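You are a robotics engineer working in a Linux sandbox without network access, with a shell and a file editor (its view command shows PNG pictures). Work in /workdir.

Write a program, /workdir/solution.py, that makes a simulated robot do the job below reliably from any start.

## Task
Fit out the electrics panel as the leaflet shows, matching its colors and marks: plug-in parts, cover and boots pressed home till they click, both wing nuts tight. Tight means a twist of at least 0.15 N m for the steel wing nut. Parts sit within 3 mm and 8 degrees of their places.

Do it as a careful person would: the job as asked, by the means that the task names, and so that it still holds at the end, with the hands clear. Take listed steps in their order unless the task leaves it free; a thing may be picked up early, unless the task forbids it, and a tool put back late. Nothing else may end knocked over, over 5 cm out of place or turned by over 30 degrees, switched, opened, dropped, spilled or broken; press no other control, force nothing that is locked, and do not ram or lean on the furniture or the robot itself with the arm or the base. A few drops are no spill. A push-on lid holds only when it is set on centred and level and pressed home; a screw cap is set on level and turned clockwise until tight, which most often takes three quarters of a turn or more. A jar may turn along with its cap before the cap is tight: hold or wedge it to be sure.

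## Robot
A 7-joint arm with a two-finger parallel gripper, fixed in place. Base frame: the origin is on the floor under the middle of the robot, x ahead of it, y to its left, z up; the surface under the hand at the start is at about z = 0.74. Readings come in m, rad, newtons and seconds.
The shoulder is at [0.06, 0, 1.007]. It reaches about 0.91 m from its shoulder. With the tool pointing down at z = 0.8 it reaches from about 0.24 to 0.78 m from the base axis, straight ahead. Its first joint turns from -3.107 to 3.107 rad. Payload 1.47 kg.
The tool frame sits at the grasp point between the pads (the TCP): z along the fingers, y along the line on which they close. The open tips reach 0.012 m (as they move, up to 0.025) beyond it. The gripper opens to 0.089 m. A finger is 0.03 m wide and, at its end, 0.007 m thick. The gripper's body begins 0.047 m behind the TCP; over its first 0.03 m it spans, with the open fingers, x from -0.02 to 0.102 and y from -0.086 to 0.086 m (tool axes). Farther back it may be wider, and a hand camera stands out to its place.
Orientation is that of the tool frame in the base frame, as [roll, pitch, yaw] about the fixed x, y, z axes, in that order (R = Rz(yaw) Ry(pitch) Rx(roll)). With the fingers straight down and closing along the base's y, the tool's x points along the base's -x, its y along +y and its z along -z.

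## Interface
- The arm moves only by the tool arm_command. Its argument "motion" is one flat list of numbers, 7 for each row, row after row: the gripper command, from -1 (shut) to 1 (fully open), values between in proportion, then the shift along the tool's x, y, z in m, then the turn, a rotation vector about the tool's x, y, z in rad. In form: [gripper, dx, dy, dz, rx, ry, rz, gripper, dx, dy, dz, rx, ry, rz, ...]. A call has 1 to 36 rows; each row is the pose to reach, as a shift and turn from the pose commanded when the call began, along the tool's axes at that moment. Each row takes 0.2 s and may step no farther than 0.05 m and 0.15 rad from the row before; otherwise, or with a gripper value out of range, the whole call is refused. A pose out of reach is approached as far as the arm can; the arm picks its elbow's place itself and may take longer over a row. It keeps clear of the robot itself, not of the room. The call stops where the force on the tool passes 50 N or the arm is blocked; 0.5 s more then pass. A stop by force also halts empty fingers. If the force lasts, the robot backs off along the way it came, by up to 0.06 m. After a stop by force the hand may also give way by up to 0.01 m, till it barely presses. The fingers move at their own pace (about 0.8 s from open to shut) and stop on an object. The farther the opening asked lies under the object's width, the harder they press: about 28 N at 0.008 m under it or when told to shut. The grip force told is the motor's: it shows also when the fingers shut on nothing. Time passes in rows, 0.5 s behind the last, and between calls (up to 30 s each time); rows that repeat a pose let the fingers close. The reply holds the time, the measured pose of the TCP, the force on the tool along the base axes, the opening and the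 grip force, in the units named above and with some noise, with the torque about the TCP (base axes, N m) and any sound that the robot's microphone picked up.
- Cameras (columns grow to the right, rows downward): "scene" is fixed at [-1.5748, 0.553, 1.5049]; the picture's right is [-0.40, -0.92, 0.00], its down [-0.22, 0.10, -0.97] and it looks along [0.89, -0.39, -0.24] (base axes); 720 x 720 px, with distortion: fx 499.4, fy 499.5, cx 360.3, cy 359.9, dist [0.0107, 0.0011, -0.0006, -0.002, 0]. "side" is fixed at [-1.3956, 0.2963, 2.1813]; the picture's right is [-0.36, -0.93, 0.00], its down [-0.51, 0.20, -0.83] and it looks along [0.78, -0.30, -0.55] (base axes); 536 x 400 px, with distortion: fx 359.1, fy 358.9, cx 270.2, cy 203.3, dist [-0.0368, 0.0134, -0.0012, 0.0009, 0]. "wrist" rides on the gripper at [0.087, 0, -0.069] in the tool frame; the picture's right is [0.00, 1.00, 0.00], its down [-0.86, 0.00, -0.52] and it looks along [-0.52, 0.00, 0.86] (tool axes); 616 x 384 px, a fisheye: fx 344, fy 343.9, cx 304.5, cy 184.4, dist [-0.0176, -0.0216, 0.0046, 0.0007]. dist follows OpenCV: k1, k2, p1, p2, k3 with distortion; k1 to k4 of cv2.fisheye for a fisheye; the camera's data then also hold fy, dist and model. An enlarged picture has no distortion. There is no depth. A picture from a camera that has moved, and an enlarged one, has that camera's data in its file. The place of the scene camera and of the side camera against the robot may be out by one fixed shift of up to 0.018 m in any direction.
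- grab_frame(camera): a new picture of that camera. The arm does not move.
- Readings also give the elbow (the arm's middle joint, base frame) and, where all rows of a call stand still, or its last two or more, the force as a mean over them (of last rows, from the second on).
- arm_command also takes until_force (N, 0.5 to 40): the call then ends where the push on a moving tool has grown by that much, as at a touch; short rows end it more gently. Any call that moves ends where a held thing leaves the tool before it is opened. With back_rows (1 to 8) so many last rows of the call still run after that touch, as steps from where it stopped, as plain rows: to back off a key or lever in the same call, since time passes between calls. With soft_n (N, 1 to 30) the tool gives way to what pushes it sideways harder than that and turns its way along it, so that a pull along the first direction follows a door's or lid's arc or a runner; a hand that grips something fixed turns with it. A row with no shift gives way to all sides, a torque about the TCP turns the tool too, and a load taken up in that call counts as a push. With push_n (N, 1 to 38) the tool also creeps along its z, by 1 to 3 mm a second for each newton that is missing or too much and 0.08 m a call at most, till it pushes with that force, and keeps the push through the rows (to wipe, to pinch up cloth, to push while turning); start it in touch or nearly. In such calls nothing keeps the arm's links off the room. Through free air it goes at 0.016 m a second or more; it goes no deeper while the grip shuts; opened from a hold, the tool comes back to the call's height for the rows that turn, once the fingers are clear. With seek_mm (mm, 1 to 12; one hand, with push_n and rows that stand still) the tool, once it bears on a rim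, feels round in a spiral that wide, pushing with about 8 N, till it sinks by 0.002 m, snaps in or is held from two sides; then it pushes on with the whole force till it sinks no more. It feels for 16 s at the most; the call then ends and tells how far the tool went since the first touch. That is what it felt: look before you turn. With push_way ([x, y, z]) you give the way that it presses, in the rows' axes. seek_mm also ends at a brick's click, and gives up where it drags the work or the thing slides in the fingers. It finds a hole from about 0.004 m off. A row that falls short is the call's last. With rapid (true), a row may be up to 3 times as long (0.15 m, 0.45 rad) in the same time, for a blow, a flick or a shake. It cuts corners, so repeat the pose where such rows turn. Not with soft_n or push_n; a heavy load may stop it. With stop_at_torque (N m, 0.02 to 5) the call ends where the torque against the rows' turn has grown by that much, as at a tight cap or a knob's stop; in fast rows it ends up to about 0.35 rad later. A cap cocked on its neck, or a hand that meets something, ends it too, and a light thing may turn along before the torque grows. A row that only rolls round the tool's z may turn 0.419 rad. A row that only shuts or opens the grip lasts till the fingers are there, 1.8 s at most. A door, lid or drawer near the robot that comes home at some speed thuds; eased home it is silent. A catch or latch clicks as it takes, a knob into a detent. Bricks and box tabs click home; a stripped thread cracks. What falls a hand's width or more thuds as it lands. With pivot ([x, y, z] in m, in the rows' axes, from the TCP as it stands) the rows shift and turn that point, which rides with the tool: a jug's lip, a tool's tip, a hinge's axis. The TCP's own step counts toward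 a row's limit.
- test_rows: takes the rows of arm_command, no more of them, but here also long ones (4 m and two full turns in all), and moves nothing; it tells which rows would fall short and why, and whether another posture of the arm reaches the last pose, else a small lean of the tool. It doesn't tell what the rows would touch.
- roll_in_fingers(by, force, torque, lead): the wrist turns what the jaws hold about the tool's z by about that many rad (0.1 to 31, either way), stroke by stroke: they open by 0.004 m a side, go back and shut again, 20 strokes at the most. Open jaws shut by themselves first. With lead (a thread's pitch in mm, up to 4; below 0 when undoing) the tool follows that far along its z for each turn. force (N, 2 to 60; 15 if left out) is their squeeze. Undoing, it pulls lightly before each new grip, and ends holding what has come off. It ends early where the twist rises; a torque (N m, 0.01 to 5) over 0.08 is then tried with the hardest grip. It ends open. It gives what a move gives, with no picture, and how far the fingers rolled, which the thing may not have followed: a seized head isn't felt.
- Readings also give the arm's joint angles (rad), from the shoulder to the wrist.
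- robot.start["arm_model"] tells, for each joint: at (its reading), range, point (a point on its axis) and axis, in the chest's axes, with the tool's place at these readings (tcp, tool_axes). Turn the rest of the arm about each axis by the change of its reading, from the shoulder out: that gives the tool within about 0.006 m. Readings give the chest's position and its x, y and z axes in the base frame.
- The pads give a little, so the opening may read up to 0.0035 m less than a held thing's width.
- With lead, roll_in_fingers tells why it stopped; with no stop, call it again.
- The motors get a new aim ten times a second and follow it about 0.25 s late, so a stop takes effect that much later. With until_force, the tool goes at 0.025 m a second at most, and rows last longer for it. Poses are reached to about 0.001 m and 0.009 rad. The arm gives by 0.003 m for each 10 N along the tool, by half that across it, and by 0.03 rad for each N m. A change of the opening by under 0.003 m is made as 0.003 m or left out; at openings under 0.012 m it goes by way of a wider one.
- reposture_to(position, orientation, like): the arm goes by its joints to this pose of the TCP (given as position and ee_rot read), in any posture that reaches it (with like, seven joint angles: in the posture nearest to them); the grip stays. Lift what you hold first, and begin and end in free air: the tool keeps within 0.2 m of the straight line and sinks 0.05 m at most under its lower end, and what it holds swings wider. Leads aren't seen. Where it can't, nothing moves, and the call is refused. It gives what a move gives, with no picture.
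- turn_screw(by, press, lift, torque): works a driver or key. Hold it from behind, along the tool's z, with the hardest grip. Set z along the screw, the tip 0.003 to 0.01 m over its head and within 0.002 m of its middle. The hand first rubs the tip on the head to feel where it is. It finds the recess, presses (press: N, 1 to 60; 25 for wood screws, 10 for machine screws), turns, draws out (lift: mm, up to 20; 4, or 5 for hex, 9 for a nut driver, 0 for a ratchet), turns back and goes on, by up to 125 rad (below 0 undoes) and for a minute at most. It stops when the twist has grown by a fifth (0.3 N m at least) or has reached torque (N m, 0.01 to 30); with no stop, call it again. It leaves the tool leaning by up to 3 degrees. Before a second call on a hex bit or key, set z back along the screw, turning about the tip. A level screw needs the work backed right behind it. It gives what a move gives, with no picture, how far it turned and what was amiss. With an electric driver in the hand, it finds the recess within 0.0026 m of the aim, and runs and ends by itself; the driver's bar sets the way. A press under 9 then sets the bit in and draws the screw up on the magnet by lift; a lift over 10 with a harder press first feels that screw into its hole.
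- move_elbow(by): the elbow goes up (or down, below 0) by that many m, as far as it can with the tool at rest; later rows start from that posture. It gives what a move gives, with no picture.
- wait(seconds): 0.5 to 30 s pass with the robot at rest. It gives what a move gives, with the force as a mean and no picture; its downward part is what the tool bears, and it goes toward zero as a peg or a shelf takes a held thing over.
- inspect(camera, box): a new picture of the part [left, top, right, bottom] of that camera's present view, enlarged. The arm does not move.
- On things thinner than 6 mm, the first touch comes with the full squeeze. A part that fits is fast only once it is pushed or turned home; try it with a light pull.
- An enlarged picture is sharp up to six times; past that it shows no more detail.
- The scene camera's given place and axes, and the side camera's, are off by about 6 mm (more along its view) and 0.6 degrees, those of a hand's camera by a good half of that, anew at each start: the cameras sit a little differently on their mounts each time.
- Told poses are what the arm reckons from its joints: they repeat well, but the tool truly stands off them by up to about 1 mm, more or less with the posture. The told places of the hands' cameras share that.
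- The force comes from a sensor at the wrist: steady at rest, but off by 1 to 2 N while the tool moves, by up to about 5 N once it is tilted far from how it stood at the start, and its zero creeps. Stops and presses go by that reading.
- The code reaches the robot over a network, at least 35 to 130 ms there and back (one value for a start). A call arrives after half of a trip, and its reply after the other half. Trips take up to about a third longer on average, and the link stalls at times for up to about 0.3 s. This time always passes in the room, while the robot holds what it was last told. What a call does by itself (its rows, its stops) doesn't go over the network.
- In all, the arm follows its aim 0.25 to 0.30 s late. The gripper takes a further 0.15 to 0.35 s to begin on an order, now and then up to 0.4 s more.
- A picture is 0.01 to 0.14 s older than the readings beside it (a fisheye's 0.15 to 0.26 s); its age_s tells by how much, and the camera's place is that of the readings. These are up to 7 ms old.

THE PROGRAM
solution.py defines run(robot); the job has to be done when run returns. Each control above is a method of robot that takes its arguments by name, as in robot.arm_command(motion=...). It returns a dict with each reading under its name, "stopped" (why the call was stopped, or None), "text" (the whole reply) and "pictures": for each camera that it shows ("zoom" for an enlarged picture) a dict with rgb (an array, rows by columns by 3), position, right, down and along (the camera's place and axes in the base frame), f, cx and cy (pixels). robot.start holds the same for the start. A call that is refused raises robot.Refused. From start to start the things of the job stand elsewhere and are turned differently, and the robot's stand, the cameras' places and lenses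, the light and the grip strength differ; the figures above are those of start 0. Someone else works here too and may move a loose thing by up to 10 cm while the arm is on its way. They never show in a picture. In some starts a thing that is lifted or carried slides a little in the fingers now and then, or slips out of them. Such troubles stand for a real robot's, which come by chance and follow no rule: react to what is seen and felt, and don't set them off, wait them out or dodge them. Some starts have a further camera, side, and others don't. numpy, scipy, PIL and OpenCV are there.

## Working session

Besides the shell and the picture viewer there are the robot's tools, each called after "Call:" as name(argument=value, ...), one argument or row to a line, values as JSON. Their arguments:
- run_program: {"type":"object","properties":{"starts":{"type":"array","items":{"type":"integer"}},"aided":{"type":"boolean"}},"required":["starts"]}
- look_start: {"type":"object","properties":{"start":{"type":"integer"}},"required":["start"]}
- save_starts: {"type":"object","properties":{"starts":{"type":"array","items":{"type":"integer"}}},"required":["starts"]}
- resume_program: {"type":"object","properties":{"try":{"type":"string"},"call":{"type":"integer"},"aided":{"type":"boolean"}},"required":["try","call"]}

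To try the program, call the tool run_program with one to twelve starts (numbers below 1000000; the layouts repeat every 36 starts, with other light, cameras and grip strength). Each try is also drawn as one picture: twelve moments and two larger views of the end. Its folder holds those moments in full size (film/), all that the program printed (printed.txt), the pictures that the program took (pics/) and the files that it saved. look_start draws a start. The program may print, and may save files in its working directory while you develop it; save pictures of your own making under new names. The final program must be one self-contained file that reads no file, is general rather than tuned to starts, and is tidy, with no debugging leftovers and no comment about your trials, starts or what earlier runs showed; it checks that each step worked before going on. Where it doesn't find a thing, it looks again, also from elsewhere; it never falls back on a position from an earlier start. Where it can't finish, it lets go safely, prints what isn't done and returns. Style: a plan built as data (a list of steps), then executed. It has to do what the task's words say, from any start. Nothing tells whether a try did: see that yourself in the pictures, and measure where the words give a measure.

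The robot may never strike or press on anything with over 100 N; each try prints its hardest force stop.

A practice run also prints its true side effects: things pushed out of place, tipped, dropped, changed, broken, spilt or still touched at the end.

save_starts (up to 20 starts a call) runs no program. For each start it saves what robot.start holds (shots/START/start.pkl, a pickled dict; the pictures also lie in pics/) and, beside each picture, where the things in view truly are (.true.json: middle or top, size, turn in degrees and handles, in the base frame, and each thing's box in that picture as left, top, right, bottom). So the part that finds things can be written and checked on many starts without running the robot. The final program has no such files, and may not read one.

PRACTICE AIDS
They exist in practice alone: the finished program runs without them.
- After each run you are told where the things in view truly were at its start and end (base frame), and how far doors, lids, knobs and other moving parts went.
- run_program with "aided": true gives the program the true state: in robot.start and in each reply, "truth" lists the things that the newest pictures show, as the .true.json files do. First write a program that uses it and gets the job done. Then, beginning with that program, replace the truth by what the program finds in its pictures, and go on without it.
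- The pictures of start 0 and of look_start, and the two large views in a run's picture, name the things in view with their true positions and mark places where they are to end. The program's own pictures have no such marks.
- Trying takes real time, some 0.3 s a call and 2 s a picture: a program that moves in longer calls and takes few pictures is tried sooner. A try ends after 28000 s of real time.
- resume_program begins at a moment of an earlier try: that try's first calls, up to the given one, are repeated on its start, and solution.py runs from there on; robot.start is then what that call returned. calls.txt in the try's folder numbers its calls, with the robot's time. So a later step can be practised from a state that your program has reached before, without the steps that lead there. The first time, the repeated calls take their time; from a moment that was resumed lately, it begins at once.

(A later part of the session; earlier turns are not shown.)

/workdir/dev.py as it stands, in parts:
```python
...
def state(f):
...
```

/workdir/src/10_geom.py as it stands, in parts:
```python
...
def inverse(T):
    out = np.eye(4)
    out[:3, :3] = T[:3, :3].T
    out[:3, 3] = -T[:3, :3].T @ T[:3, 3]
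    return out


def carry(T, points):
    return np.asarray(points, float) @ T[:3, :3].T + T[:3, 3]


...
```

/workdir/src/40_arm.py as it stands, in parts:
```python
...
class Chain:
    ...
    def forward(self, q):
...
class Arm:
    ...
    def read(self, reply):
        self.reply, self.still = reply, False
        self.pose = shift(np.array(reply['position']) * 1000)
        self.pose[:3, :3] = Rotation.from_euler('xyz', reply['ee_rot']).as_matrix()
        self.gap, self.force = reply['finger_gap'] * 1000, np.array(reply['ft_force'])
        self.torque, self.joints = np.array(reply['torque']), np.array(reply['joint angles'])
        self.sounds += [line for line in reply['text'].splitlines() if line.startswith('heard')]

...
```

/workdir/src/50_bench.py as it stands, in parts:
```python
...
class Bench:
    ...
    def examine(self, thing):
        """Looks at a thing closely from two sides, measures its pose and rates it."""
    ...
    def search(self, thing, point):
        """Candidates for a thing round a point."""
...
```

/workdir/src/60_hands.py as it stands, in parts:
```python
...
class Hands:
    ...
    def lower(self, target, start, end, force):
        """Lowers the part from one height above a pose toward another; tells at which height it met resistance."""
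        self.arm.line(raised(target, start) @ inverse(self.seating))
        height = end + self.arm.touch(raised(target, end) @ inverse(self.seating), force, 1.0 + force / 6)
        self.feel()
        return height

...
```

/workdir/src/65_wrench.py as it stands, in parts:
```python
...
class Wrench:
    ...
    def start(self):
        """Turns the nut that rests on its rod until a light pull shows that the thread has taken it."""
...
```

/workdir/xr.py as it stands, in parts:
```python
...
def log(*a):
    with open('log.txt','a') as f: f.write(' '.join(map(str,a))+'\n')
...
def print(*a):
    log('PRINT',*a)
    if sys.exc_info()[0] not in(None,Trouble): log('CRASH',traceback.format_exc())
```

```bash
cd /workdir; grep -A14 -E "^# (620|624|644) " runs/050_start129/text.txt | grep -E "^#|joint|elbow|position|ee_rot|stopped" | cut -c1-200; ls runs/050_start129/film; sed -n '/prepared/,/after step 0/p' runs/050_start129/log.txt | grep '^    ' | cut -c1-150
```

```text
# 620 t: 903.2
position: [0.659, 0.3198, 0.7965]
ee_rot: [3.131, -1.222, 0.625]
joint angles: [0.351, 0.983, 0.072, 1.937, -0.227, -0.991, -0.012]
elbow: [0.3152, 0.097, 1.1261]
chest position: [0.0, 0.0, 1.007]
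# 623 t: 905.3
position: [0.6598, 0.3202, 0.7891]
ee_rot: [3.135, -1.224, 0.621]
# 624 t: 907.3
position: [0.6653, 0.3223, 0.7818]
ee_rot: [3.114, -1.248, 0.641]
joint angles: [0.353, 1.059, 0.072, 1.868, -0.225, -1.023, -0.023]
elbow: [0.3231, 0.1002, 1.105]
joints allow a turn about the tool's z of: [5.061, -4.887]
chest position: [-0.0001, -0.0001, 1.007]
# 644 t: 938.1
position: [0.664, 0.3219, 0.7751]
ee_rot: [3.138, -1.234, 0.62]
joint angles: [0.349, 1.066, 0.072, 1.866, -0.232, -1.016, -0.014]
elbow: [0.323, 0.1001, 1.1029]
joints allow a turn about the tool's z of: [5.061, -4.887]
chest position: [0.0, 0.0, 1.007]
00_0s.png
01_43s.png
02_93s.png
03_137s.png
04_197s.png
05_249s.png
06_344s.png
07_425s.png
08_585s.png
09_801s.png
10_892s.png
11_1003s.png
    mount p[-1.   2.1  0.5] r[-0.2 -0.   0.2] p[425.2 449.2 738.7] r[-0.   0.1 44.9]
    panel p[0. 0. 0.] r[0. 0. 0.] 
    leaflet p[326. -28.   0.] r[ 0.  0. -1.] 
    rest p[ 63.2 314.7   0.3] r[-0.1 -0.1 76.8] 
    pad p[ 63.2 314.7  14.5] r[  0.   -0.1 -13.2] TRUE[1.1 1.2 2.1] tilt0
    rack p[-148.8 -286.1   -0.1] r[ 0.  -0.1  0.1] 
    battery p[-151.3  444.6   -0.1] r[-0.1 -0.1 60. ] TRUE[0.7 0.6 0.8] tilt0
    bar p[ 48.1 250.5  14.1] r[  0.1  -0.1 -13.2] TRUE[1.5 1.3 2.4] tilt0
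    ignition unit p[120.7 134.6   8. ] r[  -1.6    5.2 -100.3] 
    cover p[ 130.4 -410.2   -0.1] r[-0.  -0.1 31.2] 
    flasher p[   8.7 -439.6   14.2] r[-91.3   0.4   0.2] 
    cradle p[  25.7 -236.    -0.3] r[ 0.  -0.1  0. ] 
    relay p[131.1 -60.7  14.8] r[ -90.7    0.3 -170.3] TRUE[1.3 0.3 0.8] tilt90
    relay p[-165.8 -153.7   15.1] r[-91.3  -0.3  53.1] TRUE[ 1.6  0.6 -0.1] tilt90
    relay p[ 170.9 -284.4   14.6] r[ 90.4  -0.3 -61.5] TRUE[2.  0.3 1. ] tilt90
    red boot p[-117.6   33.2   -1.1] r[ -0.1  -0.6 -46.5] TRUE[1.6 1.3 1.7] tilt0
    black boot p[-152.1  101.4   -0.7] r[ -0.4  -0.2 -46.3] TRUE[1.  1.2 1.2] tilt0
    green fuse p[-33.  -90.7   8. ] r[91.   0.4  1. ] TRUE[1.1 1.3 2.2] tilt90
    red fuse p[-179.7 -409.2    1.9] r[ 89.9   0.  105.1] TRUE[1.8 0.  1.8] tilt90
    yellow fuse p[  99.9 -260.6    2.9] r[  94.1   -0.2 -100.3] TRUE[ 1.4 -0.5  1.6] tilt90
    beige fuse p[29.9 15.5  8.6] r[88.5 -0.2 42.8] TRUE[0.6 0.8 1.7] tilt90
    blue fuse p[ -51.2 -203.2    2.9] r[88.3  0.9 84.4] TRUE[ 1.4 -0.   1.1] tilt90
    white fuse p[-100.1 -118.2    8.5] r[ 89.9   0.1 140.5] TRUE[1.5 1.3 1.5] tilt90
    wing nut p[-161.4  228.3    6.3] r[ 89.6  -0.3 -79. ] TRUE[1.  0.9 0.7] tilt90
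    wing nut p[-194.7   39.6    6.9] r[ 90.5  -1.1 136.9] TRUE[0.9 0.8 0.2] tilt90
```

View /workdir/runs/050_start129/film.png

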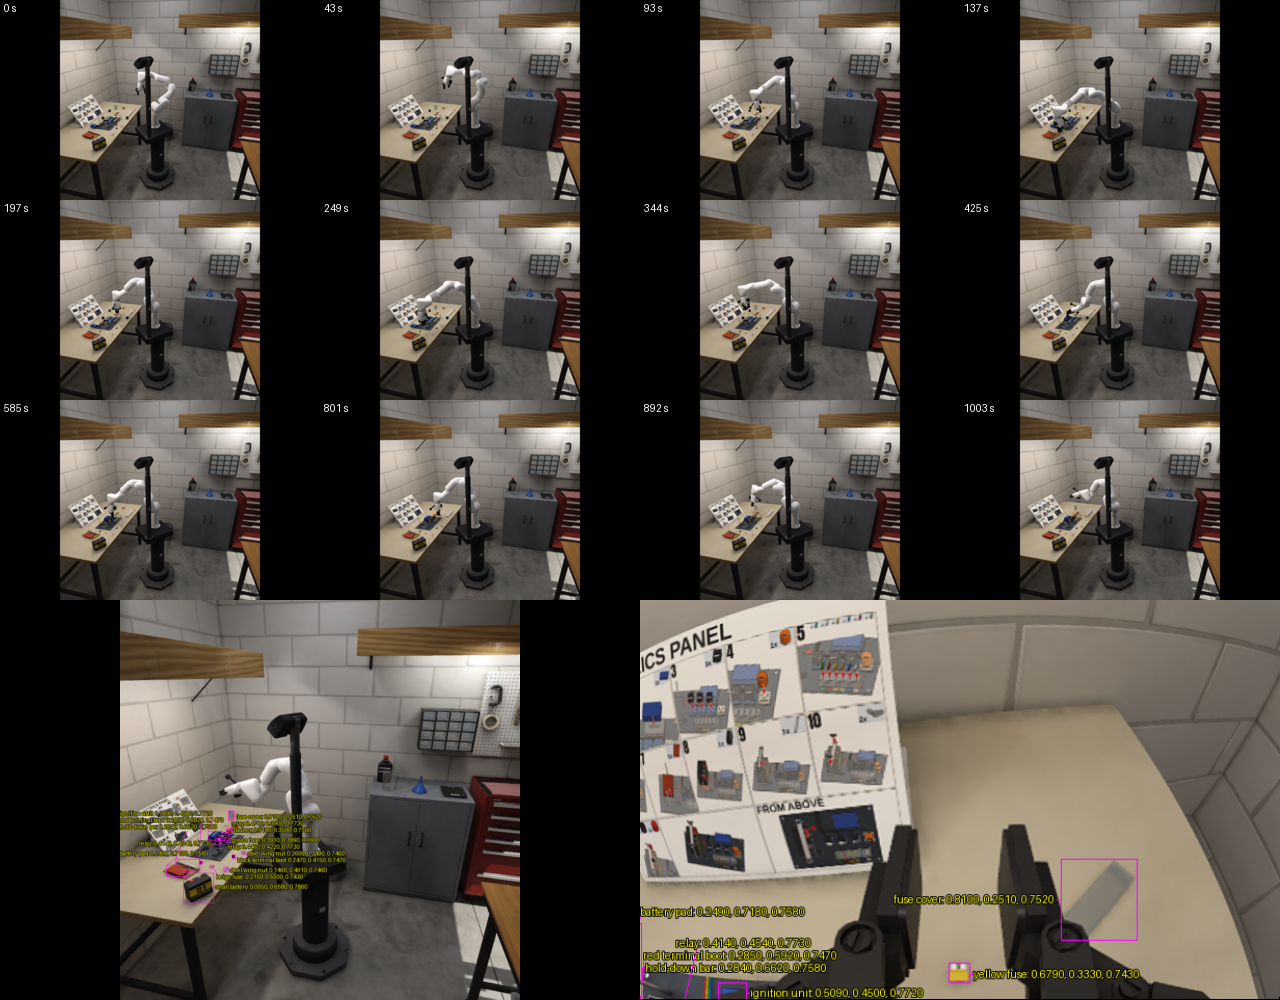

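```bash
cd /workdir; cat > t56.py <<'E'
exec(open('dev.py').read())
import re
j=state('runs/050_start129/state605.pkl'); c=j.arm.chain; P=inverse(j.bench.panel.pose)
txt=open('runs/050_start129/text.txt').read()
for n in (620,624,644,664,684):
    q=np.array(eval(re.search(r'# %d .*?joint angles: (\[.*?\])'%n,txt,re.S).group(1)))
    T,p,a=c.forward(q); print(n,q); print(carry(P,p[3:]).round(), carry(P,T[:3,3]).round(), '\n in tool',carry(inverse(T),p[4:]).round())
# lowest wrist over all runs
import collections
for d in sorted(glob.glob('runs/0[45][09]_*')):
    S=sorted(glob.glob(d+'/state*.pkl'))
    j=state(S[-1]); c=j.arm.chain; txt=open(d+'/text.txt').read(); out=[]
    for m in re.finditer(r'# (\d+) t:.*?joint angles: (\[.*?\])',txt,re.S):
        q=np.array(eval(m.group(2))); T,p,a=c.forward(q); out.append((round(p[5,2]-740),int(m.group(1)),round(q[5],2)))
    print(d,sorted(out)[:1],sorted(out)[10:11],min(o[2] for o in out))
E
python3 t56.py
```

```text
620 [ 0.35  0.98  0.07  1.94 -0.23 -0.99 -0.01]
[[-327. -171.  386.]
 [-180. -212.   70.]
 [-180. -212.   70.]
 [ -64. -232.  109.]] [  74. -255.   58.] 
 in tool [[ -76.   -1. -247.]
 [ -76.   -1. -247.]
 [  -0.    0. -150.]]
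624 [ 0.35  1.06  0.07  1.87 -0.23 -1.02 -0.02]
[[-319. -174.  365.]
 [-174. -213.   48.]
 [-174. -213.   48.]
 [ -60. -234.   90.]] [  80. -258.   42.] 
 in tool [[ -76.   -2. -247.]
 [ -76.   -2. -247.]
 [  -0.    0. -150.]]
644 [ 0.35  1.07  0.07  1.87 -0.23 -1.02 -0.01]
[[-319. -176.  363.]
 [-175. -214.   46.]
 [-175. -214.   46.]
 [ -60. -235.   86.]] [  79. -259.   37.] 
 in tool [[ -76.   -1. -247.]
 [ -76.   -1. -247.]
 [  -0.    0. -150.]]
664 [ 0.35  1.08  0.08  1.86 -0.24 -1.02 -0.02]
[[-318. -177.  360.]
 [-176. -213.   41.]
 [-176. -213.   41.]
 [ -62. -233.   81.]] [  78. -256.   31.] 
 in tool [[ -76.   -2. -247.]
 [ -76.   -2. -247.]
 [  -0.    0. -150.]]
684 [ 0.35  1.08  0.07  1.87 -0.23 -1.02 -0.02]
[[-318. -176.  360.]
 [-180. -212.   39.]
 [-180. -212.   39.]
 [ -65. -233.   77.]] [  74. -257.   25.] 
 in tool [[ -76.   -1. -247.]
 [ -76.   -1. -247.]
 [  -0.    0. -150.]]
runs/040_start1 [(384, 940, np.float64(0.83))] [(384, 994, np.float64(0.82))] 0.82
runs/049_start101 [(190, 764, np.float64(1.83))] [(192, 591, np.float64(1.92))] 0.02
runs/049_start102 [(191, 380, np.float64(1.91))] [(212, 284, np.float64(1.73))] 0.19
runs/049_start72 [(189, 1119, np.float64(1.88))] [(192, 677, np.float64(1.23))] 0.02
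runs/049_start77 [(181, 356, np.float64(2.01))] [(192, 595, np.float64(1.16))] 0.41
runs/049_start83 [(130, 590, np.float64(-0.44))] [(179, 200, np.float64(0.29))] -0.44
runs/049_start84 [(178, 1020, np.float64(1.29))] [(195, 298, np.float64(1.53))] -0.56
runs/049_start93 [(164, 1025, np.float64(2.19))] [(181, 1199, np.float64(2.06))] 0.14
runs/049_start95 [(256, 136, np.float64(0.09))] [(276, 146, np.float64(0.81))] 0.09
runs/049_start97 [(185, 732, np.float64(1.97))] [(193, 997, np.float64(1.18))] 0.4
runs/050_start113 [(174, 839, np.float64(1.48))] [(190, 783, np.float64(1.16))] 0.34
runs/050_start119 [(161, 320, np.float64(0.98))] [(186, 319, np.float64(0.98))] 0.14
runs/050_start121 [(181, 848, np.float64(2.21))] [(184, 761, np.float64(2.19))] 0.17
runs/050_start125 [(181, 590, np.float64(2.03))] [(184, 677, np.float64(2.04))] -0.08
runs/050_start129 [(38, 684, np.float64(-1.02))] [(70, 665, np.float64(-0.99))] -1.02
runs/050_start132 [(42, 339, np.float64(-0.89))] [(182, 777, np.float64(2.07))] -0.89
runs/050_start134 [(141, 689, np.float64(1.38))] [(191, 449, np.float64(1.13))] 0.16
runs/050_start136 [(133, 224, np.float64(-0.91))] [(169, 220, np.float64(-0.84))] -0.91
runs/050_start138 [(189, 435, np.float64(1.08))] [(192, 367, np.float64(1.89))] 0.17
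```

```bash
cd /workdir; sed -n '/after step 16 /,$p' runs/050_start119/log.txt | sed -E 's/ +/ /g; s/\[ /[/g' | grep -v ' rep ' | cut -c1-200 | head -80
```

```text
=== snapshot 1312 after step 16 wing nut t 1887 real 1586 cpu 146 MB 386
examine(wing nut) -> 0.59 p[-170.8 275.4 7.3] r[89.9 1.8 -138.7] TRUE[-0.9 0.6 -0.7] tilt90 cpu1.1
next_move(wing nut) -> move 2.6 w34 -> L60u p[-5.5 11.5 51. ] r[0. -0. -180.] cpu1.5
 #1319 t1900 arm2 p[-163.4 288.3 140.8] F[-0.4 0.5 0.7] M[-0.02 -0.02 0.02] g42.8 
 #1323 t1904 arm1 p[-182.5 285.6 57.5] F[-0.1 1. 0.7] M[-0.09 0.08 -0.1 ] g42.8 
 #1324 t1906 arm6 {'until_force': 6} p[-181.6 286. 30.4] F[0. 1. 0.7] M[-0.09 0.1 -0.1 ] g42.8 
 #1325 t1908 arm2 p[-181.3 285.2 30.7] F[-0.3 1. 0.9] M[-0.1 0.07 -0.11] g34.0 
 #1326 t1909 arm3 p[-183.1 284.4 65.2] F[-0.1 0.9 0.5] M[-0.09 0.08 -0.11] g34.0 
take(wing nut) -> None pick L30d cpu0.2
 #1327 t1911 arm4 p[-182.4 284.1 180.9] F[-0.1 1.1 0.4] M[-0.1 0.06 -0.11] g34.0 
 #1330 t1916 arm4 p[-5.4 -12.1 78.9] F[0.4 0.3 0.9] M[-0.19 -0.05 0.11] g34.0 
bring() -> p[-5.5 12. 51. ] r[0. -0. -180.] in-hand change p[-0.2 -0. -0.1] r[-0. 0. 0.] TRUE[0.1 -0.3 -0.8] tilt1 cpu1.2
 #1334 t1919 arm1 p[-5.9 -11.2 70.1] F[0.2 0.2 0.7] M[-0.17 -0.05 0.09] g34.0 
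 #1335 t1921 arm6 {'until_force': 3} p[-5.2 -11.4 64.8] F[0.1 0.1 1.2] M[-0.14 -0.05 0.07] g34.0 stopped in row 6: FORCE 
lower() -> 0.54 cpu0.0
 #1336 t1922 arm2 p[-5.2 -11.4 64.8] F[0.1 0.1 0.6] M[-0.14 -0.04 0.07] g42.3 
 #1337 t1924 arm3 p[-5.7 -11.3 99.1] F[0. 0.3 0.4] M[-0.14 -0.03 0.08] g42.8 
 #1338 t1925 arm2 p[-4.9 -11. 129.4] F[0.1 0.4 0.6] M[-0.16 -0.05 0.09] g42.3 
examine(wing nut) -> 0.53 p[-5.5 11.7 51. ] r[-0.2 0. -176.9] TRUE[0.1 0.4 0.5] tilt0 cpu1.4
next_move(wing nut) -> move 0.4 w3 -> L0 p[-70. 95. 103.] r[0. 0. 180.] cpu0.0
 #1345 t1936 arm2 p[-5.1 26.3 193.8] F[-0.4 0.5 0.4] M[-0.02 -0.02 0. ] g11.6 
 #1349 t1940 arm1 p[-3.9 11.8 111.7] F[-0.4 0.5 0.7] M[-0.05 -0.03 0.01] g11.6 
 #1350 t1942 arm6 {'until_force': 6} p[-4.8 11.6 85.2] F[-0.2 0.4 0.6] M[-0.05 0. 0.01] g11.6 
 #1351 t1944 arm2 p[-4.8 11.6 85.1] F[-0.2 0.3 0.7] M[-0.02 0. 0.01] g2.7 
 #1352 t1945 arm3 p[-5. 11.6 120.4] F[-0.4 0.4 0.1] M[-0.05 -0.02 0. ] g2.7 
take(wing nut) -> None pick L0 cpu0.2
 #1353 t1946 arm3 p[-5.6 11. 180.1] F[-0.3 0.4 0.2] M[-0.04 -0.01 0.01] g2.7 
 #1355 t1950 arm1 p[-69.3 94.3 154.6] F[-0.3 0.6 0.6] M[-0.07 -0.01 0.01] g2.7 
bring() -> p[-69.9 95.1 103. ] r[0. 0. -44.9] in-hand change p[0. 0. 0.] r[0. 0. 0.] TRUE[1.6 -0.3 -1.5] tilt1 cpu0.9
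 #1359 t1954 arm1 p[-70.1 95.4 148.3] F[-0.3 0.7 0.6] M[-0.08 -0.01 0.02] g2.7 
 #1360 t1955 arm5 {'until_force': 8} p[-69.6 95.6 145.6] F[-2.5 0.9 1.2] M[-0.01 0.08 0.02] g2.7 stopped in row 4: FORCE 
lower() -> 8.54 cpu0.0
 #1361 t1956 arm1 p[-69.4 94.3 151.7] F[-0.4 0.7 0.4] M[-0.08 -0.01 0.01] g2.7 
 #1362 t1957 arm1 p[-70.7 96.3 148. ] F[-0.2 0.5 0.6] M[-0.05 0.01 0.01] g2.7 
 #1363 t1959 arm5 {'until_force': 8} p[-70. 95.8 145.8] F[-0.5 0.6 1.4] M[-0.07 0.02 0.01] g2.7 stopped in row 5: FORCE 
lower() -> 8.74 cpu0.0
 #1364 t1959 arm1 p[-70.4 95.3 152.1] F[0. 0.7 0.4] M[-0.08 0.03 0.01] g2.7 
 #1365 t1960 arm1 p[-68.3 93.9 147.7] F[-0.4 0.7 0.4] M[-0.08 -0.02 0.01] g2.7 
 #1366 t1962 arm5 {'until_force': 8} p[-68.8 94. 147.2] F[-0.2 0.6 0.4] M[-0.07 0.01 0.02] g2.7 stopped in row 4: FORCE 
lower() -> 10.14 cpu0.0
 #1367 t1962 arm1 p[-69.2 93.6 152.1] F[-0.2 0.8 0.4] M[-0.09 0.02 0.01] g2.7 
 #1368 t1963 arm1 p[-70.6 93.5 147.8] F[-0.2 0.8 0.5] M[-0.09 0.01 0.01] g2.7 
 #1369 t1964 arm5 {'until_force': 8} p[-70.2 95.6 145.8] F[-0.3 3.1 0.4] M[0.02 0.03 -0.01] g2.7 stopped in row 3: FORCE 
lower() -> 8.74 cpu0.0
 #1370 t1966 arm1 p[-70.4 93.7 152.7] F[-0.2 1. 0.7] M[-0.12 -0.01 0. ] g2.7 
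 #1371 t1966 arm1 p[-69.4 95.9 147.6] F[-1.1 -0.4 0.3] M[-0.1 0.03 0.02] g3.2 
 #1372 t1967 arm5 {'until_force': 8} p[-70. 95.9 146.4] F[-2. -2.2 1.2] M[-0.11 0.11 0. ] g2.7 stopped in row 3: FORCE 
lower() -> 9.34 cpu0.0
 #1373 t1968 arm1 p[-65.6 95.5 155.3] F[0.5 1.2 2.4] M[-0.14 0.09 0.02] g2.7 
 #1374 t1969 arm1 p[-71.2 97.1 149.6] F[-2.1 2.7 1.9] M[0.01 -0.18 0.03] g1.2 
 #1375 t1970 arm5 {'until_force': 8} p[-71.9 96.2 150. ] F[-0.5 1.3 1.5] M[-0.09 0.01 0.01] g0.0 stopped in row 3: FORCE 
lower TROUBLE the wing nut is not in the fingers
PRINT trying again: the wing nut is not in the fingers
 #1376 t1972 arm3 p[-73.1 95.2 184.4] F[-0.1 0.6 0.5] M[-0.07 0.02 0.01] g0.0 
recover() -> None cpu0.0
examine(wing nut) -> 0.17 p[-2.1 14.7 57.1] r[-0.2 0. -175.4] TRUE[-105.1 8.9 51.4] tilt0 cpu1.6
search(wing nut) -> [12] cpu11.7
examine(wing nut) -> 0.15 p[-18.1 -84.4 62.4] r[-180. -0.1 78.4] TRUE[-164.1 90. 62.6] tilt0 cpu2.3
examine(wing nut) -> 0.17 p[-17. 79.9 100.8] r[90. 0.3 -86.9] TRUE[-42.6 -20.2 16.3] tilt0 cpu3.0
examine(wing nut) -> 0.15 p[-13.6 -44.1 57.5] r[89.9 -8.9 134.1] TRUE[-138.8 50.1 59.3] tilt0 cpu1.7
search(wing nut) -> [11] cpu9.7
examine(wing nut) -> 0.23 p[-13.8 -86.7 53.3] r[89.9 2.2 126.5] TRUE[-170. 80.3 63.3] tilt0 cpu1.6
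examine(wing nut) -> 0.25 p[-88.9 -107.2 13. ] r[179.9 -0.1 123.9] TRUE[-130.5 156.4 111.9] tilt0 cpu2.1
overlook() -> [10] cpu0.7
examine(wing nut) -> 0.11 p[-57.7 -0.6 42.1] r[90.1 -7.2 -29.4] TRUE[-79.1 67.2 74.8] tilt0 cpu1.6
examine(wing nut) -> 0.18 p[-13.3 -22.9 57.5] r[90.1 8.5 37.9] TRUE[-132.2 44.4 59.3] tilt0 cpu1.6
examine(wing nut) -> 0.16 p[-19.5 -66.9 57.5] r[90.1 -15.3 53.1] TRUE[-159. 77.5 59.2] tilt0 cpu2.1
PRINT trying again: the wing nut is nowhere to be seen
recover() -> None cpu0.0
examine(wing nut) -> 0.14 p[-2. 12.8 64.4] r[179.8 -0. 179.7] TRUE[-7.5 109.1 55.9] tilt0 cpu1.7
search(wing nut) -> [12] cpu11.0
examine(wing nut) -> 0.20 p[-6.8 -78. 67.7] r[-179.9 -0.1 62.1] TRUE[-167.6 77.5 57.3] tilt0 cpu1.8
examine(wing nut) -> 0.26 p[6.4 21.6 57.6] r[90.1 0.4 -51.3] TRUE[-6.3 105.3 54.3] tilt0 cpu1.6
examine(wing nut) -> 0.22 p[-12.7 12.3 57.6] r[90. 0.2 77.2] TRUE[-106.4 13.6 59.3] tilt0 cpu1.5
search(wing nut) -> [11] cpu9.1
examine(wing nut) -> 0.17 p[-13.2 -45.7 57.5] r[89.9 -9.8 146.5] TRUE[-138.5 51. 59.3] tilt0 cpu1.4
overlook() -> [10] cpu0.6
examine(wing nut) -> 0.13 p[-58.7 -0.2 47.2] r[90.1 -7.6 -24.7] TRUE[-78.7 67.4 69.7] tilt0 cpu1.1
examine(wing nut) -> 0.14 p[-18.6 -67.3 57.5] r[90.1 -5.2 45.3] TRUE[-160. 78.2 59.2] tilt0 cpu1.4
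examine(wing nut) -> 0.20 p[-15.7 78.7 104.1] r[-90. 8.8 93.8] TRUE[-44.4 -20.3 13. ] tilt0 cpu1.5
```

```bash
cd /workdir; sed -n '/after step 15 /,/after step 17/p' runs/050_start132/log.txt | sed -E 's/ +/ /g; s/\[ /[/g' | grep -v -E ' rep |arm[0-9]+ p' | cut -c1-190 | head -120
```

```text
=== snapshot 1296 after step 15 bar t 1813 real 1555 cpu 184 MB 379
examine(wing nut) -> 0.54 p[-128. 472.1 8. ] r[90.1 0.1 -10.1] TRUE[-0.2 -0.6 -1.7] tilt90 cpu1.2
next_move(wing nut) -> move 2.5 w34 -> L70u p[-6.3 -34. 51. ] r[0. 0. -179.9] cpu1.6
 #1308 t1835 arm6 {'until_force': 6} p[-130.1 459.8 29.9] F[0.6 0.6 0.3] M[-0.09 0.07 -0.01] g43.2 
take(wing nut) -> None pick L20d cpu0.2
bring() -> p[-6.5 -34.1 51. ] r[0. -0. -179.8] in-hand change p[0.1 0. 0.1] r[-0. 0. 0.] TRUE[-0.4 0.6 -1.1] tilt7 cpu1.4
 #1319 t1854 arm6 {'until_force': 3} p[-7.1 -56.1 62.9] F[0.2 0.4 0.4] M[0.02 0.04 0.01] g33.5 stopped in row 6: FORCE 
lower() -> 0.82 cpu0.0
examine(wing nut) -> 0.60 p[-4.7 -33.8 51. ] r[-0.1 -0.1 179. ] TRUE[-0.7 -0.2 -0.6] tilt0 cpu1.8
next_move(wing nut) -> move 0.4 w3 -> L0 p[70. 95. 103.] r[0. 0. 180.] cpu0.0
 #1335 t1877 arm6 {'until_force': 6} p[-4. -33.9 84.2] F[0.4 0.7 0.6] M[-0.1 0.05 -0.05] g12.4 
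take(wing nut) -> None pick L0 cpu0.2
bring() -> p[69.6 95.3 103. ] r[-0. 0. -30.] in-hand change p[0. 0. 0.] r[0. 0. 0.] TRUE[0.3 -0.1 -2. ] tilt0 cpu0.8
 #1345 t1891 arm5 {'until_force': 8} p[68.9 95.2 143.5] F[0.3 0.8 1. ] M[-0.09 0.04 -0.03] g2.7 stopped in row 5: FORCE 
lower() -> 7.39 cpu0.0
 #1348 t1894 arm5 {'until_force': 8} p[68.6 95.4 143.5] F[0.8 0.3 0.6] M[-0.09 0.01 -0.06] g2.7 stopped in row 4: FORCE 
lower() -> 7.39 cpu0.0
 #1351 t1897 arm5 {'until_force': 8} p[71.1 94.2 145.7] F[-0.2 -0.1 0.9] M[-0.15 0.09 -0.06] g2.7 stopped in row 5: FORCE 
lower() -> 9.59 cpu0.0
 #1354 t1900 arm5 {'until_force': 8} p[68.4 96.1 145.4] F[-2.7 -0.8 1.3] M[-0.18 0.18 -0.06] g3.2 stopped in row 4: FORCE 
lower() -> 9.29 cpu0.0
 #1357 t1904 arm5 {'until_force': 8} p[70.3 95.6 147. ] F[0.2 0.9 0.5] M[-0.11 0.06 -0.06] g3.2 stopped in row 4: FORCE 
lower() -> 10.89 cpu0.0
 #1360 t1907 arm5 {'until_force': 8} p[67.3 96.3 145. ] F[0. 0.6 1. ] M[-0.07 0.02 -0.04] g2.7 stopped in row 5: FORCE 
lower() -> 8.89 cpu0.0
 #1363 t1911 arm5 {'until_force': 8} p[72.3 95. 147.2] F[0.2 0.4 0.9] M[-0.05 0.02 -0.06] g2.7 stopped in row 4: FORCE 
lower() -> 11.09 cpu0.0
 #1366 t1914 arm5 {'until_force': 8} p[67.8 96.1 144.8] F[0.3 -3.3 1.7] M[-0.1 -0.04 -0.09] g2.7 stopped in row 4: FORCE 
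lower() -> 8.69 cpu0.0
 #1369 t1917 arm5 {'until_force': 8} p[72. 93.8 147.3] F[0.4 0.5 1. ] M[-0.12 0.07 -0.06] g2.7 stopped in row 4: FORCE 
lower() -> 11.19 cpu0.0
PRINT trying again: the wing nut does not go in
 #1373 t1925 arm20 {'until_force': 4} p[-19.7 -380.2 35.3] F[0.3 0.6 1. ] M[-0.09 0.05 -0.05] g2.7 stopped in row 10: FORCE 
recover() -> None cpu0.1
examine(wing nut) -> 0.43 p[-21.3 -380.2 -0.9] r[-0.1 -0.1 179.2] TRUE[-0.5 -0.1 -0.5] tilt0 cpu1.3
next_move(wing nut) -> move 0.6 w3 -> L0 p[70. 95. 103.] r[0. 0. 0.] cpu0.0
 #1387 t1942 arm6 {'until_force': 6} p[-20.7 -379.8 32.4] F[0.3 0.8 0.5] M[-0.12 0.04 -0.05] g12.0 
take TROUBLE the wing nut is not in the fingers
PRINT trying again: the wing nut is not in the fingers
recover() -> None cpu0.0
examine(wing nut) -> 0.41 p[-22.5 -379.8 -0.9] r[-0.1 -0.1 -179.9] TRUE[-1.4 0.5 -0.5] tilt0 cpu1.0
next_move(wing nut) -> move 0.6 w3 -> L0 p[70. 95. 103.] r[0. 0. 180.] cpu0.0
 #1402 t1965 arm6 {'until_force': 6} p[-23. -379.4 32.6] F[0.5 0.6 0.5] M[-0.08 0.07 -0.05] g12.0 
take(wing nut) -> None pick L0 cpu0.2
bring TROUBLE the arm fell short (the held thing left the tool; the commanded pose is now the measured one)
PRINT trying again: the arm fell short (the held thing left the tool; the commanded pose is now the measured one)
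recover() -> None cpu0.0
examine(wing nut) -> 0.05 p[-23.3 -379.4 -0.9] r[-0.1 -0.1 -179.9] TRUE[-9.6 44.8 -0.5] tilt0 cpu1.1
search(wing nut) -> [11] cpu13.3
examine(wing nut) -> 0.44 p[2.3 -341.9 -0.8] r[0.2 0. 30.8] TRUE[-1.3 0.2 -0.5] tilt0 cpu1.3
next_move(wing nut) -> move 0.5 w3 -> L0 p[70. 95. 103.] r[0. 0. 0.] cpu0.0
 #1430 t2019 arm6 {'until_force': 6} p[3.2 -341.9 32.6] F[0.3 0.7 0.2] M[-0.11 0.04 -0.06] g12.0 
take(wing nut) -> None pick L0 cpu0.2
bring() -> p[69.7 95.8 103. ] r[-0. 0. 150.1] in-hand change p[0. 0. 0.] r[0. 0. 0.] TRUE[0.4 -0.2 -2.2] tilt0 cpu0.8
 #1440 t2032 arm5 {'until_force': 8} p[70.4 96.1 145.6] F[0.4 0.4 0.1] M[-0.1 0.08 -0.05] g2.7 stopped in row 5: FORCE 
lower() -> 9.28 cpu0.0
 #1443 t2035 arm5 {'until_force': 8} p[68.1 95.9 143.5] F[0.4 -0.2 0.7] M[-0.07 0.05 -0.06] g2.7 stopped in row 5: FORCE 
lower() -> 7.18 cpu0.0
 #1445 t2041 arm20 {'stop_at_torque': 0.25} p[68.2 94.4 142.6] F[0.8 -2.3 2.5] M[-0.14 0.08 -0.03] g2.7 
start() -> True cpu0.0
 #1450 t2048 arm9 {'stop_at_torque': 0.4} p[68.1 95.1 144. ] F[0.6 0.7 0.5] M[-0.09 0.08 -0.05] g46.0 
 #1452 t2053 arm13 {'stop_at_torque': 0.25} p[69.7 95.9 143.6] F[3.9 5.6 0.3] M[-0.15 0.02 -0.03] g2.7 
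 #1455 t2059 arm9 {'stop_at_torque': 0.4} p[68.9 96.1 143.1] F[0.3 0.4 0.4] M[-0.06 0.04 -0.06] g46.0 
 #1457 t2064 arm13 {'stop_at_torque': 0.25} p[69.3 95.3 142.4] F[0.8 0.4 0.3] M[-0.1 0.08 -0.03] g2.7 
 #1460 t2068 arm9 {'stop_at_torque': 0.4} p[68.9 95.7 143.2] F[0.4 0.7 0.4] M[-0.11 0.06 -0.05] g46.0 
 #1462 t2074 arm13 {'stop_at_torque': 0.25} p[69.3 95.2 142.4] F[0.5 0.4 0.3] M[-0.08 0.08 -0.04] g2.7 
 #1465 t2079 arm9 {'stop_at_torque': 0.4} p[68.6 96.1 142. ] F[0.3 0.5 0. ] M[-0.07 0.04 -0.06] g46.0 
 #1467 t2084 arm13 {'stop_at_torque': 0.25} p[69.4 95.4 141.3] F[0.4 0.5 0.3] M[-0.09 0.04 -0.04] g2.7 
 #1470 t2089 arm9 {'stop_at_torque': 0.4} p[69. 94.7 141.9] F[0.6 0.4 0.3] M[-0.06 0.09 -0.06] g46.0 
 #1472 t2094 arm13 {'stop_at_torque': 0.25} p[69.3 95.5 141.6] F[0.5 0.5 -0.1] M[-0.11 0.05 -0.05] g2.7 
 #1475 t2099 arm9 {'stop_at_torque': 0.4} p[68.8 95.8 141.8] F[0.5 0.9 0.6] M[-0.11 0.05 -0.06] g46.0 
 #1477 t2105 arm13 {'stop_at_torque': 0.25} p[69.3 95.4 140.2] F[1.1 1.1 0.3] M[-0.03 0.04 -0.08] g2.7 
 #1480 t2110 arm9 {'stop_at_torque': 0.4} p[69.1 95.4 141.4] F[0.5 0.6 0.2] M[-0.07 0.07 -0.06] g46.0 
 #1482 t2116 arm13 {'stop_at_torque': 0.25} p[69.5 95.4 140.4] F[0.7 0.2 0.2] M[-0.11 0.05 -0.07] g2.7 
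 #1485 t2121 arm9 {'stop_at_torque': 0.4} p[69.4 95.7 139.9] F[0.5 0.5 0.3] M[-0.07 0.06 -0.06] g46.0 
 #1487 t2126 arm13 {'stop_at_torque': 0.25} p[69.1 95.2 139.7] F[0.8 -0.5 0.3] M[-0.1 0.05 -0.07] g2.7 
 #1490 t2131 arm9 {'stop_at_torque': 0.4} p[68.8 95. 140.1] F[0.5 0.7 0.1] M[-0.09 0.06 -0.05] g46.0 
 #1492 t2136 arm13 {'stop_at_torque': 0.25} p[69.6 95.7 139. ] F[2.8 3.3 0.3] M[-0.15 0.06 -0.03] g3.2 
 #1495 t2141 arm9 {'stop_at_torque': 0.4} p[69.3 95.7 139.5] F[0.4 0.7 0.3] M[-0.1 0.06 -0.06] g46.0 
 #1497 t2146 arm13 {'stop_at_torque': 0.25} p[69.4 95.2 138.8] F[0.1 0.4 0.4] M[-0.1 0.03 -0.07] g2.7 
 #1500 t2151 arm9 {'stop_at_torque': 0.4} p[69.3 95.3 138.9] F[0.5 0.5 0.1] M[-0.06 0.08 -0.05] g46.0 
 #1502 t2155 arm5 {'stop_at_torque': 0.25} p[69.3 95.2 138.6] F[-0.1 0.5 0.4] M[-0.07 0.08 -0.06] g2.7 
=== snapshot 1504 after step 16 wing nut t 2158 real 1840 cpu 212 MB 379
examine(wing nut) -> 0.66 p[87. 219.3 6.9] r[90.1 -1.7 -29.8] TRUE[-1.3 -1.1 -1.7] tilt90 cpu0.6
next_move(wing nut) -> move 0.1 w34 -> L0 p[-6.3 -25.6 57.5] r[90. -0. 0.1] cpu3.8
 #1516 t2178 arm6 {'until_force': 6} p[80.8 208.7 27.7] F[0.3 0.7 0.3] M[-0.1 0.04 -0.06] g42.8 
take(wing nut) -> None pick L2 cpu0.2
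bring() -> p[-6.2 -25.3 57.5] r[90. -0. 0.] in-hand change p[0.2 0.2 0.2] r[0. 0. -0.] TRUE[-0.1 -0.8 -1.6] tilt90 cpu1.3
 #1526 t2191 arm6 {'until_force': 3} p[-5.9 -38.3 78.9] F[0.3 0.6 0.9] M[-0.08 0.06 -0.05] g34.0 stopped in row 6: FORCE 
lower() -> 0.14 cpu0.0
examine(wing nut) -> 0.75 p[-4.3 -26.2 57.6] r[90.1 14.3 0.9] TRUE[-0.6 0. -1.8] tilt90 cpu0.7
next_move(wing nut) -> move 2.8 w34 -> L20d p[-6.2 11.1 51. ] r[0. -0. -179.9] cpu1.5
 #1540 t2212 arm6 {'until_force': 6} p[-0.1 -55.7 73.1] F[0.2 0.4 -0.4] M[0.04 0.03 0.01] g42.8 
take(wing nut) -> None pick L71u R-14 cpu0.2
 REFUSED reposture_to it found no way there; nothing moved [0.33 0.79 0.08 1.52 0.94 1.65 -2.14] [0.77 0.3 -0.01 1.97 0.44 0.92 1.27]
bring() -> p[-6.6 11. 50.9] r[0. -0. -179.9] in-hand change p[-0.1 -0.1 -0.1] r[-0. -0. 0.] TRUE[-1.8 0.4 -0.8] tilt0 cpu1.3
 #1551 t2228 arm6 {'until_force': 3} p[-6.4 -5.2 80.1] F[0.4 0.6 0.3] M[-0.07 0.05 -0.02] g34.0 stopped in row 6: FORCE 
lower() -> -0.07 cpu0.0
examine(wing nut) -> 0.62 p[-5.8 12. 51. ] r[-0.1 -0.1 179.1] TRUE[-1.6 -0.8 -0.5] tilt0 cpu0.5
next_move(wing nut) -> move 0.4 w3 -> L0 p[-70. 95. 103.] r[0. 0. 180.] cpu0.0
 #1565 t2247 arm6 {'until_force': 6} p[-4.7 12.1 84.5] F[0.6 0.7 0.3] M[-0.1 0.08 -0.05] g11.6 
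take(wing nut) -> None pick L0 cpu0.2
bring() -> p[-70.1 95.3 103. ] r[0. 0. -14.9] in-hand change p[0. 0. 0.] r[0. 0. 0.] TRUE[0.3 -0.1 -0.5] tilt0 cpu0.7
 #1575 t2260 arm5 {'until_force': 8} p[-70.9 95.2 142.8] F[0.1 0.5 0.5] M[-0.08 0.07 -0.04] g2.7 stopped in row 4: FORCE 
lower() -> 6.25 cpu0.0
 #1577 t2266 arm21 {'stop_at_torque': 0.25} p[-70.9 94.5 141.9] F[-2.2 -2.1 4. ] M[-0.05 0.06 -0.03] g2.7 
start() -> True cpu0.0
 #1582 t2273 arm9 {'stop_at_torque': 0.4} p[-70. 94.9 143.2] F[0.4 0.5 0.1] M[-0.07 0.05 -0.04] g46.0 
 #1584 t2278 arm13 {'stop_at_torque': 0.25} p[-70.8 94.8 142.8] F[-1. -1.9 0.7] M[-0.06 0.07 -0.04] g2.7 
 #1587 t2284 arm9 {'stop_at_torque': 0.4} p[-70.8 94.8 142.8] F[0.2 0.6 0.3] M[-0.08 0.02 -0.05] g46.0 
 #1589 t2288 arm13 {'stop_at_torque': 0.25} p[-70.3 95.1 142.2] F[0.6 0.7 0.2] M[-0.06 0.07 -0.03] g2.7 
 #1592 t2294 arm9 {'stop_at_torque': 0.4} p[-70. 94.8 142.3] F[0.2 0.5 0.2] M[-0.07 0.03 -0.05] g46.0 
 #1594 t2299 arm13 {'stop_at_torque': 0.25} p[-70.6 94.7 141.7] F[0. 0.9 0.2] M[-0.11 0.03 -0.05] g2.7 
 #1597 t2304 arm9 {'stop_at_torque': 0.4} p[-70.5 95.1 142.1] F[0.1 0.9 0.1] M[-0.11 0.02 -0.05] g46.0 
 #1599 t2309 arm13 {'stop_at_torque': 0.25} p[-70.7 94.8 141.8] F[0.3 0.4 0.1] M[-0.05 0.06 -0.06] g2.7 
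 #1602 t2314 arm9 {'stop_at_torque': 0.4} p[-70.9 95.3 141.8] F[0.4 0.7 0.2] M[-0.09 0.05 -0.05] g46.0 
 #1604 t2319 arm13 {'stop_at_torque': 0.25} p[-70.3 95.1 141.1] F[0.7 0.8 0.3] M[-0.07 0.08 -0.03] g2.7 
 #1607 t2324 arm9 {'stop_at_torque': 0.4} p[-70.2 94.8 141.2] F[0.5 0.4 0.2] M[-0.05 0.08 -0.04] g46.0 
 #1609 t2328 arm13 {'stop_at_torque': 0.25} p[-70.5 94.6 140.3] F[0.4 1.3 0.3] M[-0.11 0.05 -0.05] g2.7 
 #1612 t2333 arm9 {'stop_at_torque': 0.4} p[-70.6 95.3 140.2] F[0.4 0.8 -0.1] M[-0.11 0.06 -0.05] g46.0 
```

```bash
cd /workdir; cat > t57.py <<'E'
import glob,re
for d in sorted(glob.glob('runs/049_*')+glob.glob('runs/050_*')):
    L=open(d+'/log.txt').read().split('\n'); ex=None; cur=None
    for l in L:
        l=re.sub(' +',' ',l).replace('[ ','[')
        if l.startswith('examine(wing nut)'): ex=re.search(r'TRUE\[(.*?)\]',l); ex=ex and ex.group(1)
        if l.startswith('bring') and re.search(r' 103\. ?\]',l):
            t=re.search(r'TRUE\[(.*?)\] tilt(\d+)',l); cur=[d[-3:],'ex',ex,'| hand',t and t.group(1),t and t.group(2),'|']; turned=0
        elif cur:
            if l.startswith('lower()'): cur.append(l.split()[2])
            m=re.match(r" #\d+ t\d+ arm(\d+) \{'stop_at_torque': 0.25\}.*g(\S+) ?(.*)",l)
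            if m: turned+=1; stop=m.group(3)[:20]
            if l.startswith('start'): cur.append('START')
            if l.startswith(('PRINT','=== snap')): print(*cur,turned and (turned,stop),l[:60] if l[0]=='P' else ''); cur=None
E
python3 t57.py
```

```text
101 ex -0.7 -0.3 0.2 | hand -0.1 -0.6 -0.  0 | 5.95 START (9, '') 
101 ex -0.4 -0.7 0.2 | hand 0.5 -0.1 0.5 0 | 6.08 START (10, '') 
t84 ex 0.3 1.1 0.3 | hand 0.6 0.7 0.4 1 | 6.28 START (6, '') PRINT trying again: the wing nut does not take its thread
t84 ex -0.5 1. 0.5 | hand -0.1 -0.6 0.1 0 | 6.31 START (10, '') 
t84 ex -179.2 362.2 38.4 | hand 1.1 0.1 -0.3 0 | 6.67 START (11, '') 
t93 ex -39.9 245.5 38.1 | hand 0.5 0.6 -0.2 0 | 6.40 START (10, '') 
t93 ex -57.6 265.3 45.3 | hand -0. -0.1 -0.7 0 | 6.58 START (11, '') 
113 ex -0.3 0.1 -0.2 | hand 0.4 -0.6 -0.4 1 | 6.90 START (11, '') 
113 ex -0.3 -0.1 -0.1 | hand 0.9 -0.7 -0.2 1 | 7.40 7.10 START (12, '') 
119 ex 0.2 0.3 0.5 | hand 1.2 0.3 0.2 0 | 8.34 6.44 START (10, '') 
119 ex 0.1 0.4 0.5 | hand 1.6 -0.3 -1.5 1 | 8.54 8.74 10.14 8.74 9.34 0 PRINT trying again: the wing nut is not in the fingers
121 ex -0.7 0.2 0.3 | hand 0.3 0.5 0.3 1 | 5.65 START (9, '') 
121 ex -0.9 -0. 0.3 | hand -0.2 0.7 0.4 0 | 5.90 START (9, '') 
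125 ex 0.6 0.1 -0.1 | hand 1.5 0.8 -0.1 0 | 5.54 START (9, '') 
125 ex 0.3 0.8 -0.1 | hand 0.8 0.4 -0.6 0 | 5.81 START (9, '') 
132 ex -0.7 -0.2 -0.6 | hand 0.3 -0.1 -2.  0 | 7.39 7.39 9.59 9.29 10.89 8.89 11.09 8.69 11.19 0 PRINT trying again: the wing nut does not go in
132 ex -1.3 0.2 -0.5 | hand 0.4 -0.2 -2.2 0 | 9.28 7.18 START (12, '') 
132 ex -1.6 -0.8 -0.5 | hand 0.3 -0.1 -0.5 0 | 6.25 START (10, '') 
134 ex 0.5 0.5 0.1 | hand 0.5 -0.2 -0.8 0 | 5.92 START (9, '') 
134 ex 0.1 0.3 0.1 | hand 0.2 0.1 -0.4 0 | 6.10 START (10, '') 
136 ex -0. -0.4 -0.2 | hand 0.7 0.6 -0.8 0 | 6.06 START (9, '') 
138 ex -0.8 -0.6 0.3 | hand 1.5 0.3 0.4 0 | 6.90 START (13, '') 
138 ex -0.4 -0.9 0.3 | hand 1.3 -0.4 0.1 0 | 7.51 7.41 9.11 7.31 8.91 7.31 9.91 7.71 10.21 0 PRINT trying again: the wing nut does not go in
138 ex -0.3 -0.4 0.3 | hand 0.3 -0.1 -0.3 0 | 6.40 START (10, '') 
```

```bash
cd /workdir; cat > t58.py <<'E'
import glob,re,numpy as np
for d in sorted(glob.glob('runs/049_*')+glob.glob('runs/050_*')):
    txt=open(d+'/text.txt').read(); Q={}
    for blk in txt.split('\n# ')[1:]:
        m=re.search(r'joint angles: (\[.*?\])',blk)
        if m: Q[int(blk.split()[0])]=eval(m.group(1))[6]
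    L=[re.sub(' +',' ',l).replace('[ ','[') for l in open(d+'/log.txt')]; nuts={}; q0=None; g0=99; zs=[]; last=None; marks={}; h=None
    for l in L:
        m=re.match(r" #(\d+) t\d+ (\S+) .*?p\[(.*?)\].* g(\S+)",l)
        if l.startswith('lower()'): h=float(l.split()[2])
        if m:
            n=int(m.group(1)); p=np.array(m.group(3).split(),float); g=float(m.group(4)); side=np.sign(p[0])
            if n not in Q: continue
            if side in nuts and abs(abs(p[0])-70)<4 and abs(p[1]-95)<4 and p[2]<150 and g<5 and g0<5 and g>1.5 and m.group(2)!='rep': nuts[side]['a']+=Q[n]-q0
            if 'stop_at_torque' in l: before=p[2]; ang=Q[n]-q0; F=re.search(r'F\[(.*?)\]',l).group(1)
            q0,g0=Q[n],g
        if l.startswith('start() ->'): nuts[side]=dict(a=0,z=before,ang=ang,h=h,F=F,log=[])
        if l.startswith('=== snap') and 'nut' in l:
            for v in nuts.values(): v['log'].append(round(v['a']/6.283,2))
    for s,v in nuts.items(): print(d[-3:],s,'touch',v['h'],'tool z',v['z'],'stroke %.1f'%v['ang'],'F',v['F'],v['log'])
E
python3 t58.py
```

```text
Traceback (most recent call last):
  File "/workdir/t58.py", line 12, in <module>
    n=int(m.group(1)); p=np.array(m.group(3).split(),float); g=float(m.group(4)); side=np.sign(p[0])
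                                                               ~~~~~^^^^^^^^^^^^
ValueError: could not convert string to float: 'rew'
```

```bash
cd /workdir; sed -i 's/(\\S+) \.\*?p\\\[/(\\S+) .*? ?\\bp\\[(?=[-\\d])/' t58.py; grep -n "re.match" t58.py; python3 t58.py; grep -m3 'rew' runs/049_start101/log.txt | cut -c1-200
```

```text
9:        m=re.match(r" #(\d+) t\d+ (\S+) .*? ?\bp\[(?=[-\d])(.*?)\].* g(\S+)",l)
   #1728 t2416 arm36 {'stop_at_torque': 0.15} p[-69.9  93.9 139.5] F[ 0.6  0.7 -0.9] M[-0.08  0.1  -0.05] g3.2 stopped in row 24: the torque grew by the amount asked 
   #1738 t2428 arm18 {'stop_at_torque': 0.15} p[-69.9  93.7 139.5] F[ 0.3  0.4 -0.9] M[-0.03  0.05 -0.14] g3.2 stopped in row 2: the torque grew by the amount asked 
   #1769 t2491 arm36 {'stop_at_torque': 0.175} p[ 69.8  94.4 137. ] F[ 2.   0.4 -1.1] M[0.01 0.3  0.1 ] g3.2 stopped in row 18: the torque grew by the amount asked Traceback (most recent call last):
  File "/workdir/t58.py", line 12, in <module>
    n=int(m.group(1)); p=np.array(m.group(3).split(),float); g=float(m.group(4)); side=np.sign(p[0])
                                                               ~~~~~^^^^^^^^^^^^
ValueError: could not convert string to float: 'rew'
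```

```bash
cd /workdir; sed -i 's/ g(\\S+)",l)/ g([\\d.]+)",l)/' t58.py; python3 t58.py
```

```text
101 1.0 touch 5.95 tool z 141.9 stroke 5.0 F -2.9 -3.1 4.3 [3.83, 3.83, 3.83, 5.06, 5.06, 5.07]
101 -1.0 touch 6.08 tool z 142.3 stroke 4.9 F 1.3 -2.4 -1.2 [3.98, 5.02, 5.02, 5.13, 5.13]
t84 1.0 touch 6.31 tool z 142.5 stroke 4.8 F 0.7 -1.1 3.6 [3.99, 3.99, 3.99, 4.83, 4.83, 4.83]
t84 -1.0 touch 6.67 tool z 142.0 stroke 5.0 F -2.7 -0.8 4.2 [4.58, 5.02, 5.02, 5.15, 5.15]
t93 1.0 touch 6.4 tool z 142.3 stroke 4.7 F -2.2 -1.2 4.4 [4.15, 4.15, 4.15, 4.9, 4.9, 4.91]
t93 -1.0 touch 6.58 tool z 142.1 stroke 5.0 F -1.5 -2. 5.1 [4.38, 4.9, 4.9, 5.04, 5.04]
113 1.0 touch 6.9 tool z 141.9 stroke 4.8 F -4.5 -4.9 0.8 [4.53, 4.53, 4.53, 4.88, 4.88, 4.88]
113 -1.0 touch 7.1 tool z 143.0 stroke 4.9 F 2. 2.2 2.1 [5.1, 5.48, 5.48, 5.69, 5.69]
119 1.0 touch 6.44 tool z 141.7 stroke 4.8 F -1.7 1.5 3.3 [4.14]
121 1.0 touch 5.65 tool z 141.5 stroke 4.8 F -1.6 -3.3 4.7 [3.47, 3.47, 3.47, 4.95, 4.95, 4.96]
121 -1.0 touch 5.9 tool z 141.5 stroke 5.1 F 0.5 -4.7 0.7 [3.87, 5.13, 5.13, 5.22, 5.22]
125 1.0 touch 5.54 tool z 141.3 stroke 4.7 F -0.4 -1.1 3.5 [3.3, 3.3, 3.3, 4.86, 4.86, 4.86]
125 -1.0 touch 5.81 tool z 141.2 stroke 5.0 F 0. 0.4 2.5 [3.8, 5.21, 5.21, 5.25, 5.25]
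132 1.0 touch 7.18 tool z 142.6 stroke 4.6 F 0.8 -2.3 2.5 [4.84, 4.84, 4.84, 4.94, 4.94, 4.95]
132 -1.0 touch 6.25 tool z 141.9 stroke 5.1 F -2.2 -2.1 4.  [4.2, 4.98, 4.98, 5.22, 5.22]
134 1.0 touch 5.92 tool z 141.6 stroke 4.8 F -0.8 -0.8 2.7 [3.62, 3.62, 3.62, 4.82, 4.82, 4.83]
134 -1.0 touch 6.1 tool z 141.8 stroke 5.2 F -2.3 -0.9 4.9 [4.06, 5.1, 5.1, 5.23, 5.23]
136 1.0 touch 6.06 tool z 142.1 stroke 4.8 F -5.4 -4.9 5.  [3.74]
138 1.0 touch 6.9 tool z 142.2 stroke 4.9 F -5.5 0.8 3.5 [4.62, 4.62, 4.62, 5.0, 5.0, 5.0]
138 -1.0 touch 6.4 tool z 142.3 stroke 4.9 F 0. 4.6 2.4 [4.37, 5.03, 5.03, 5.22, 5.22]
```

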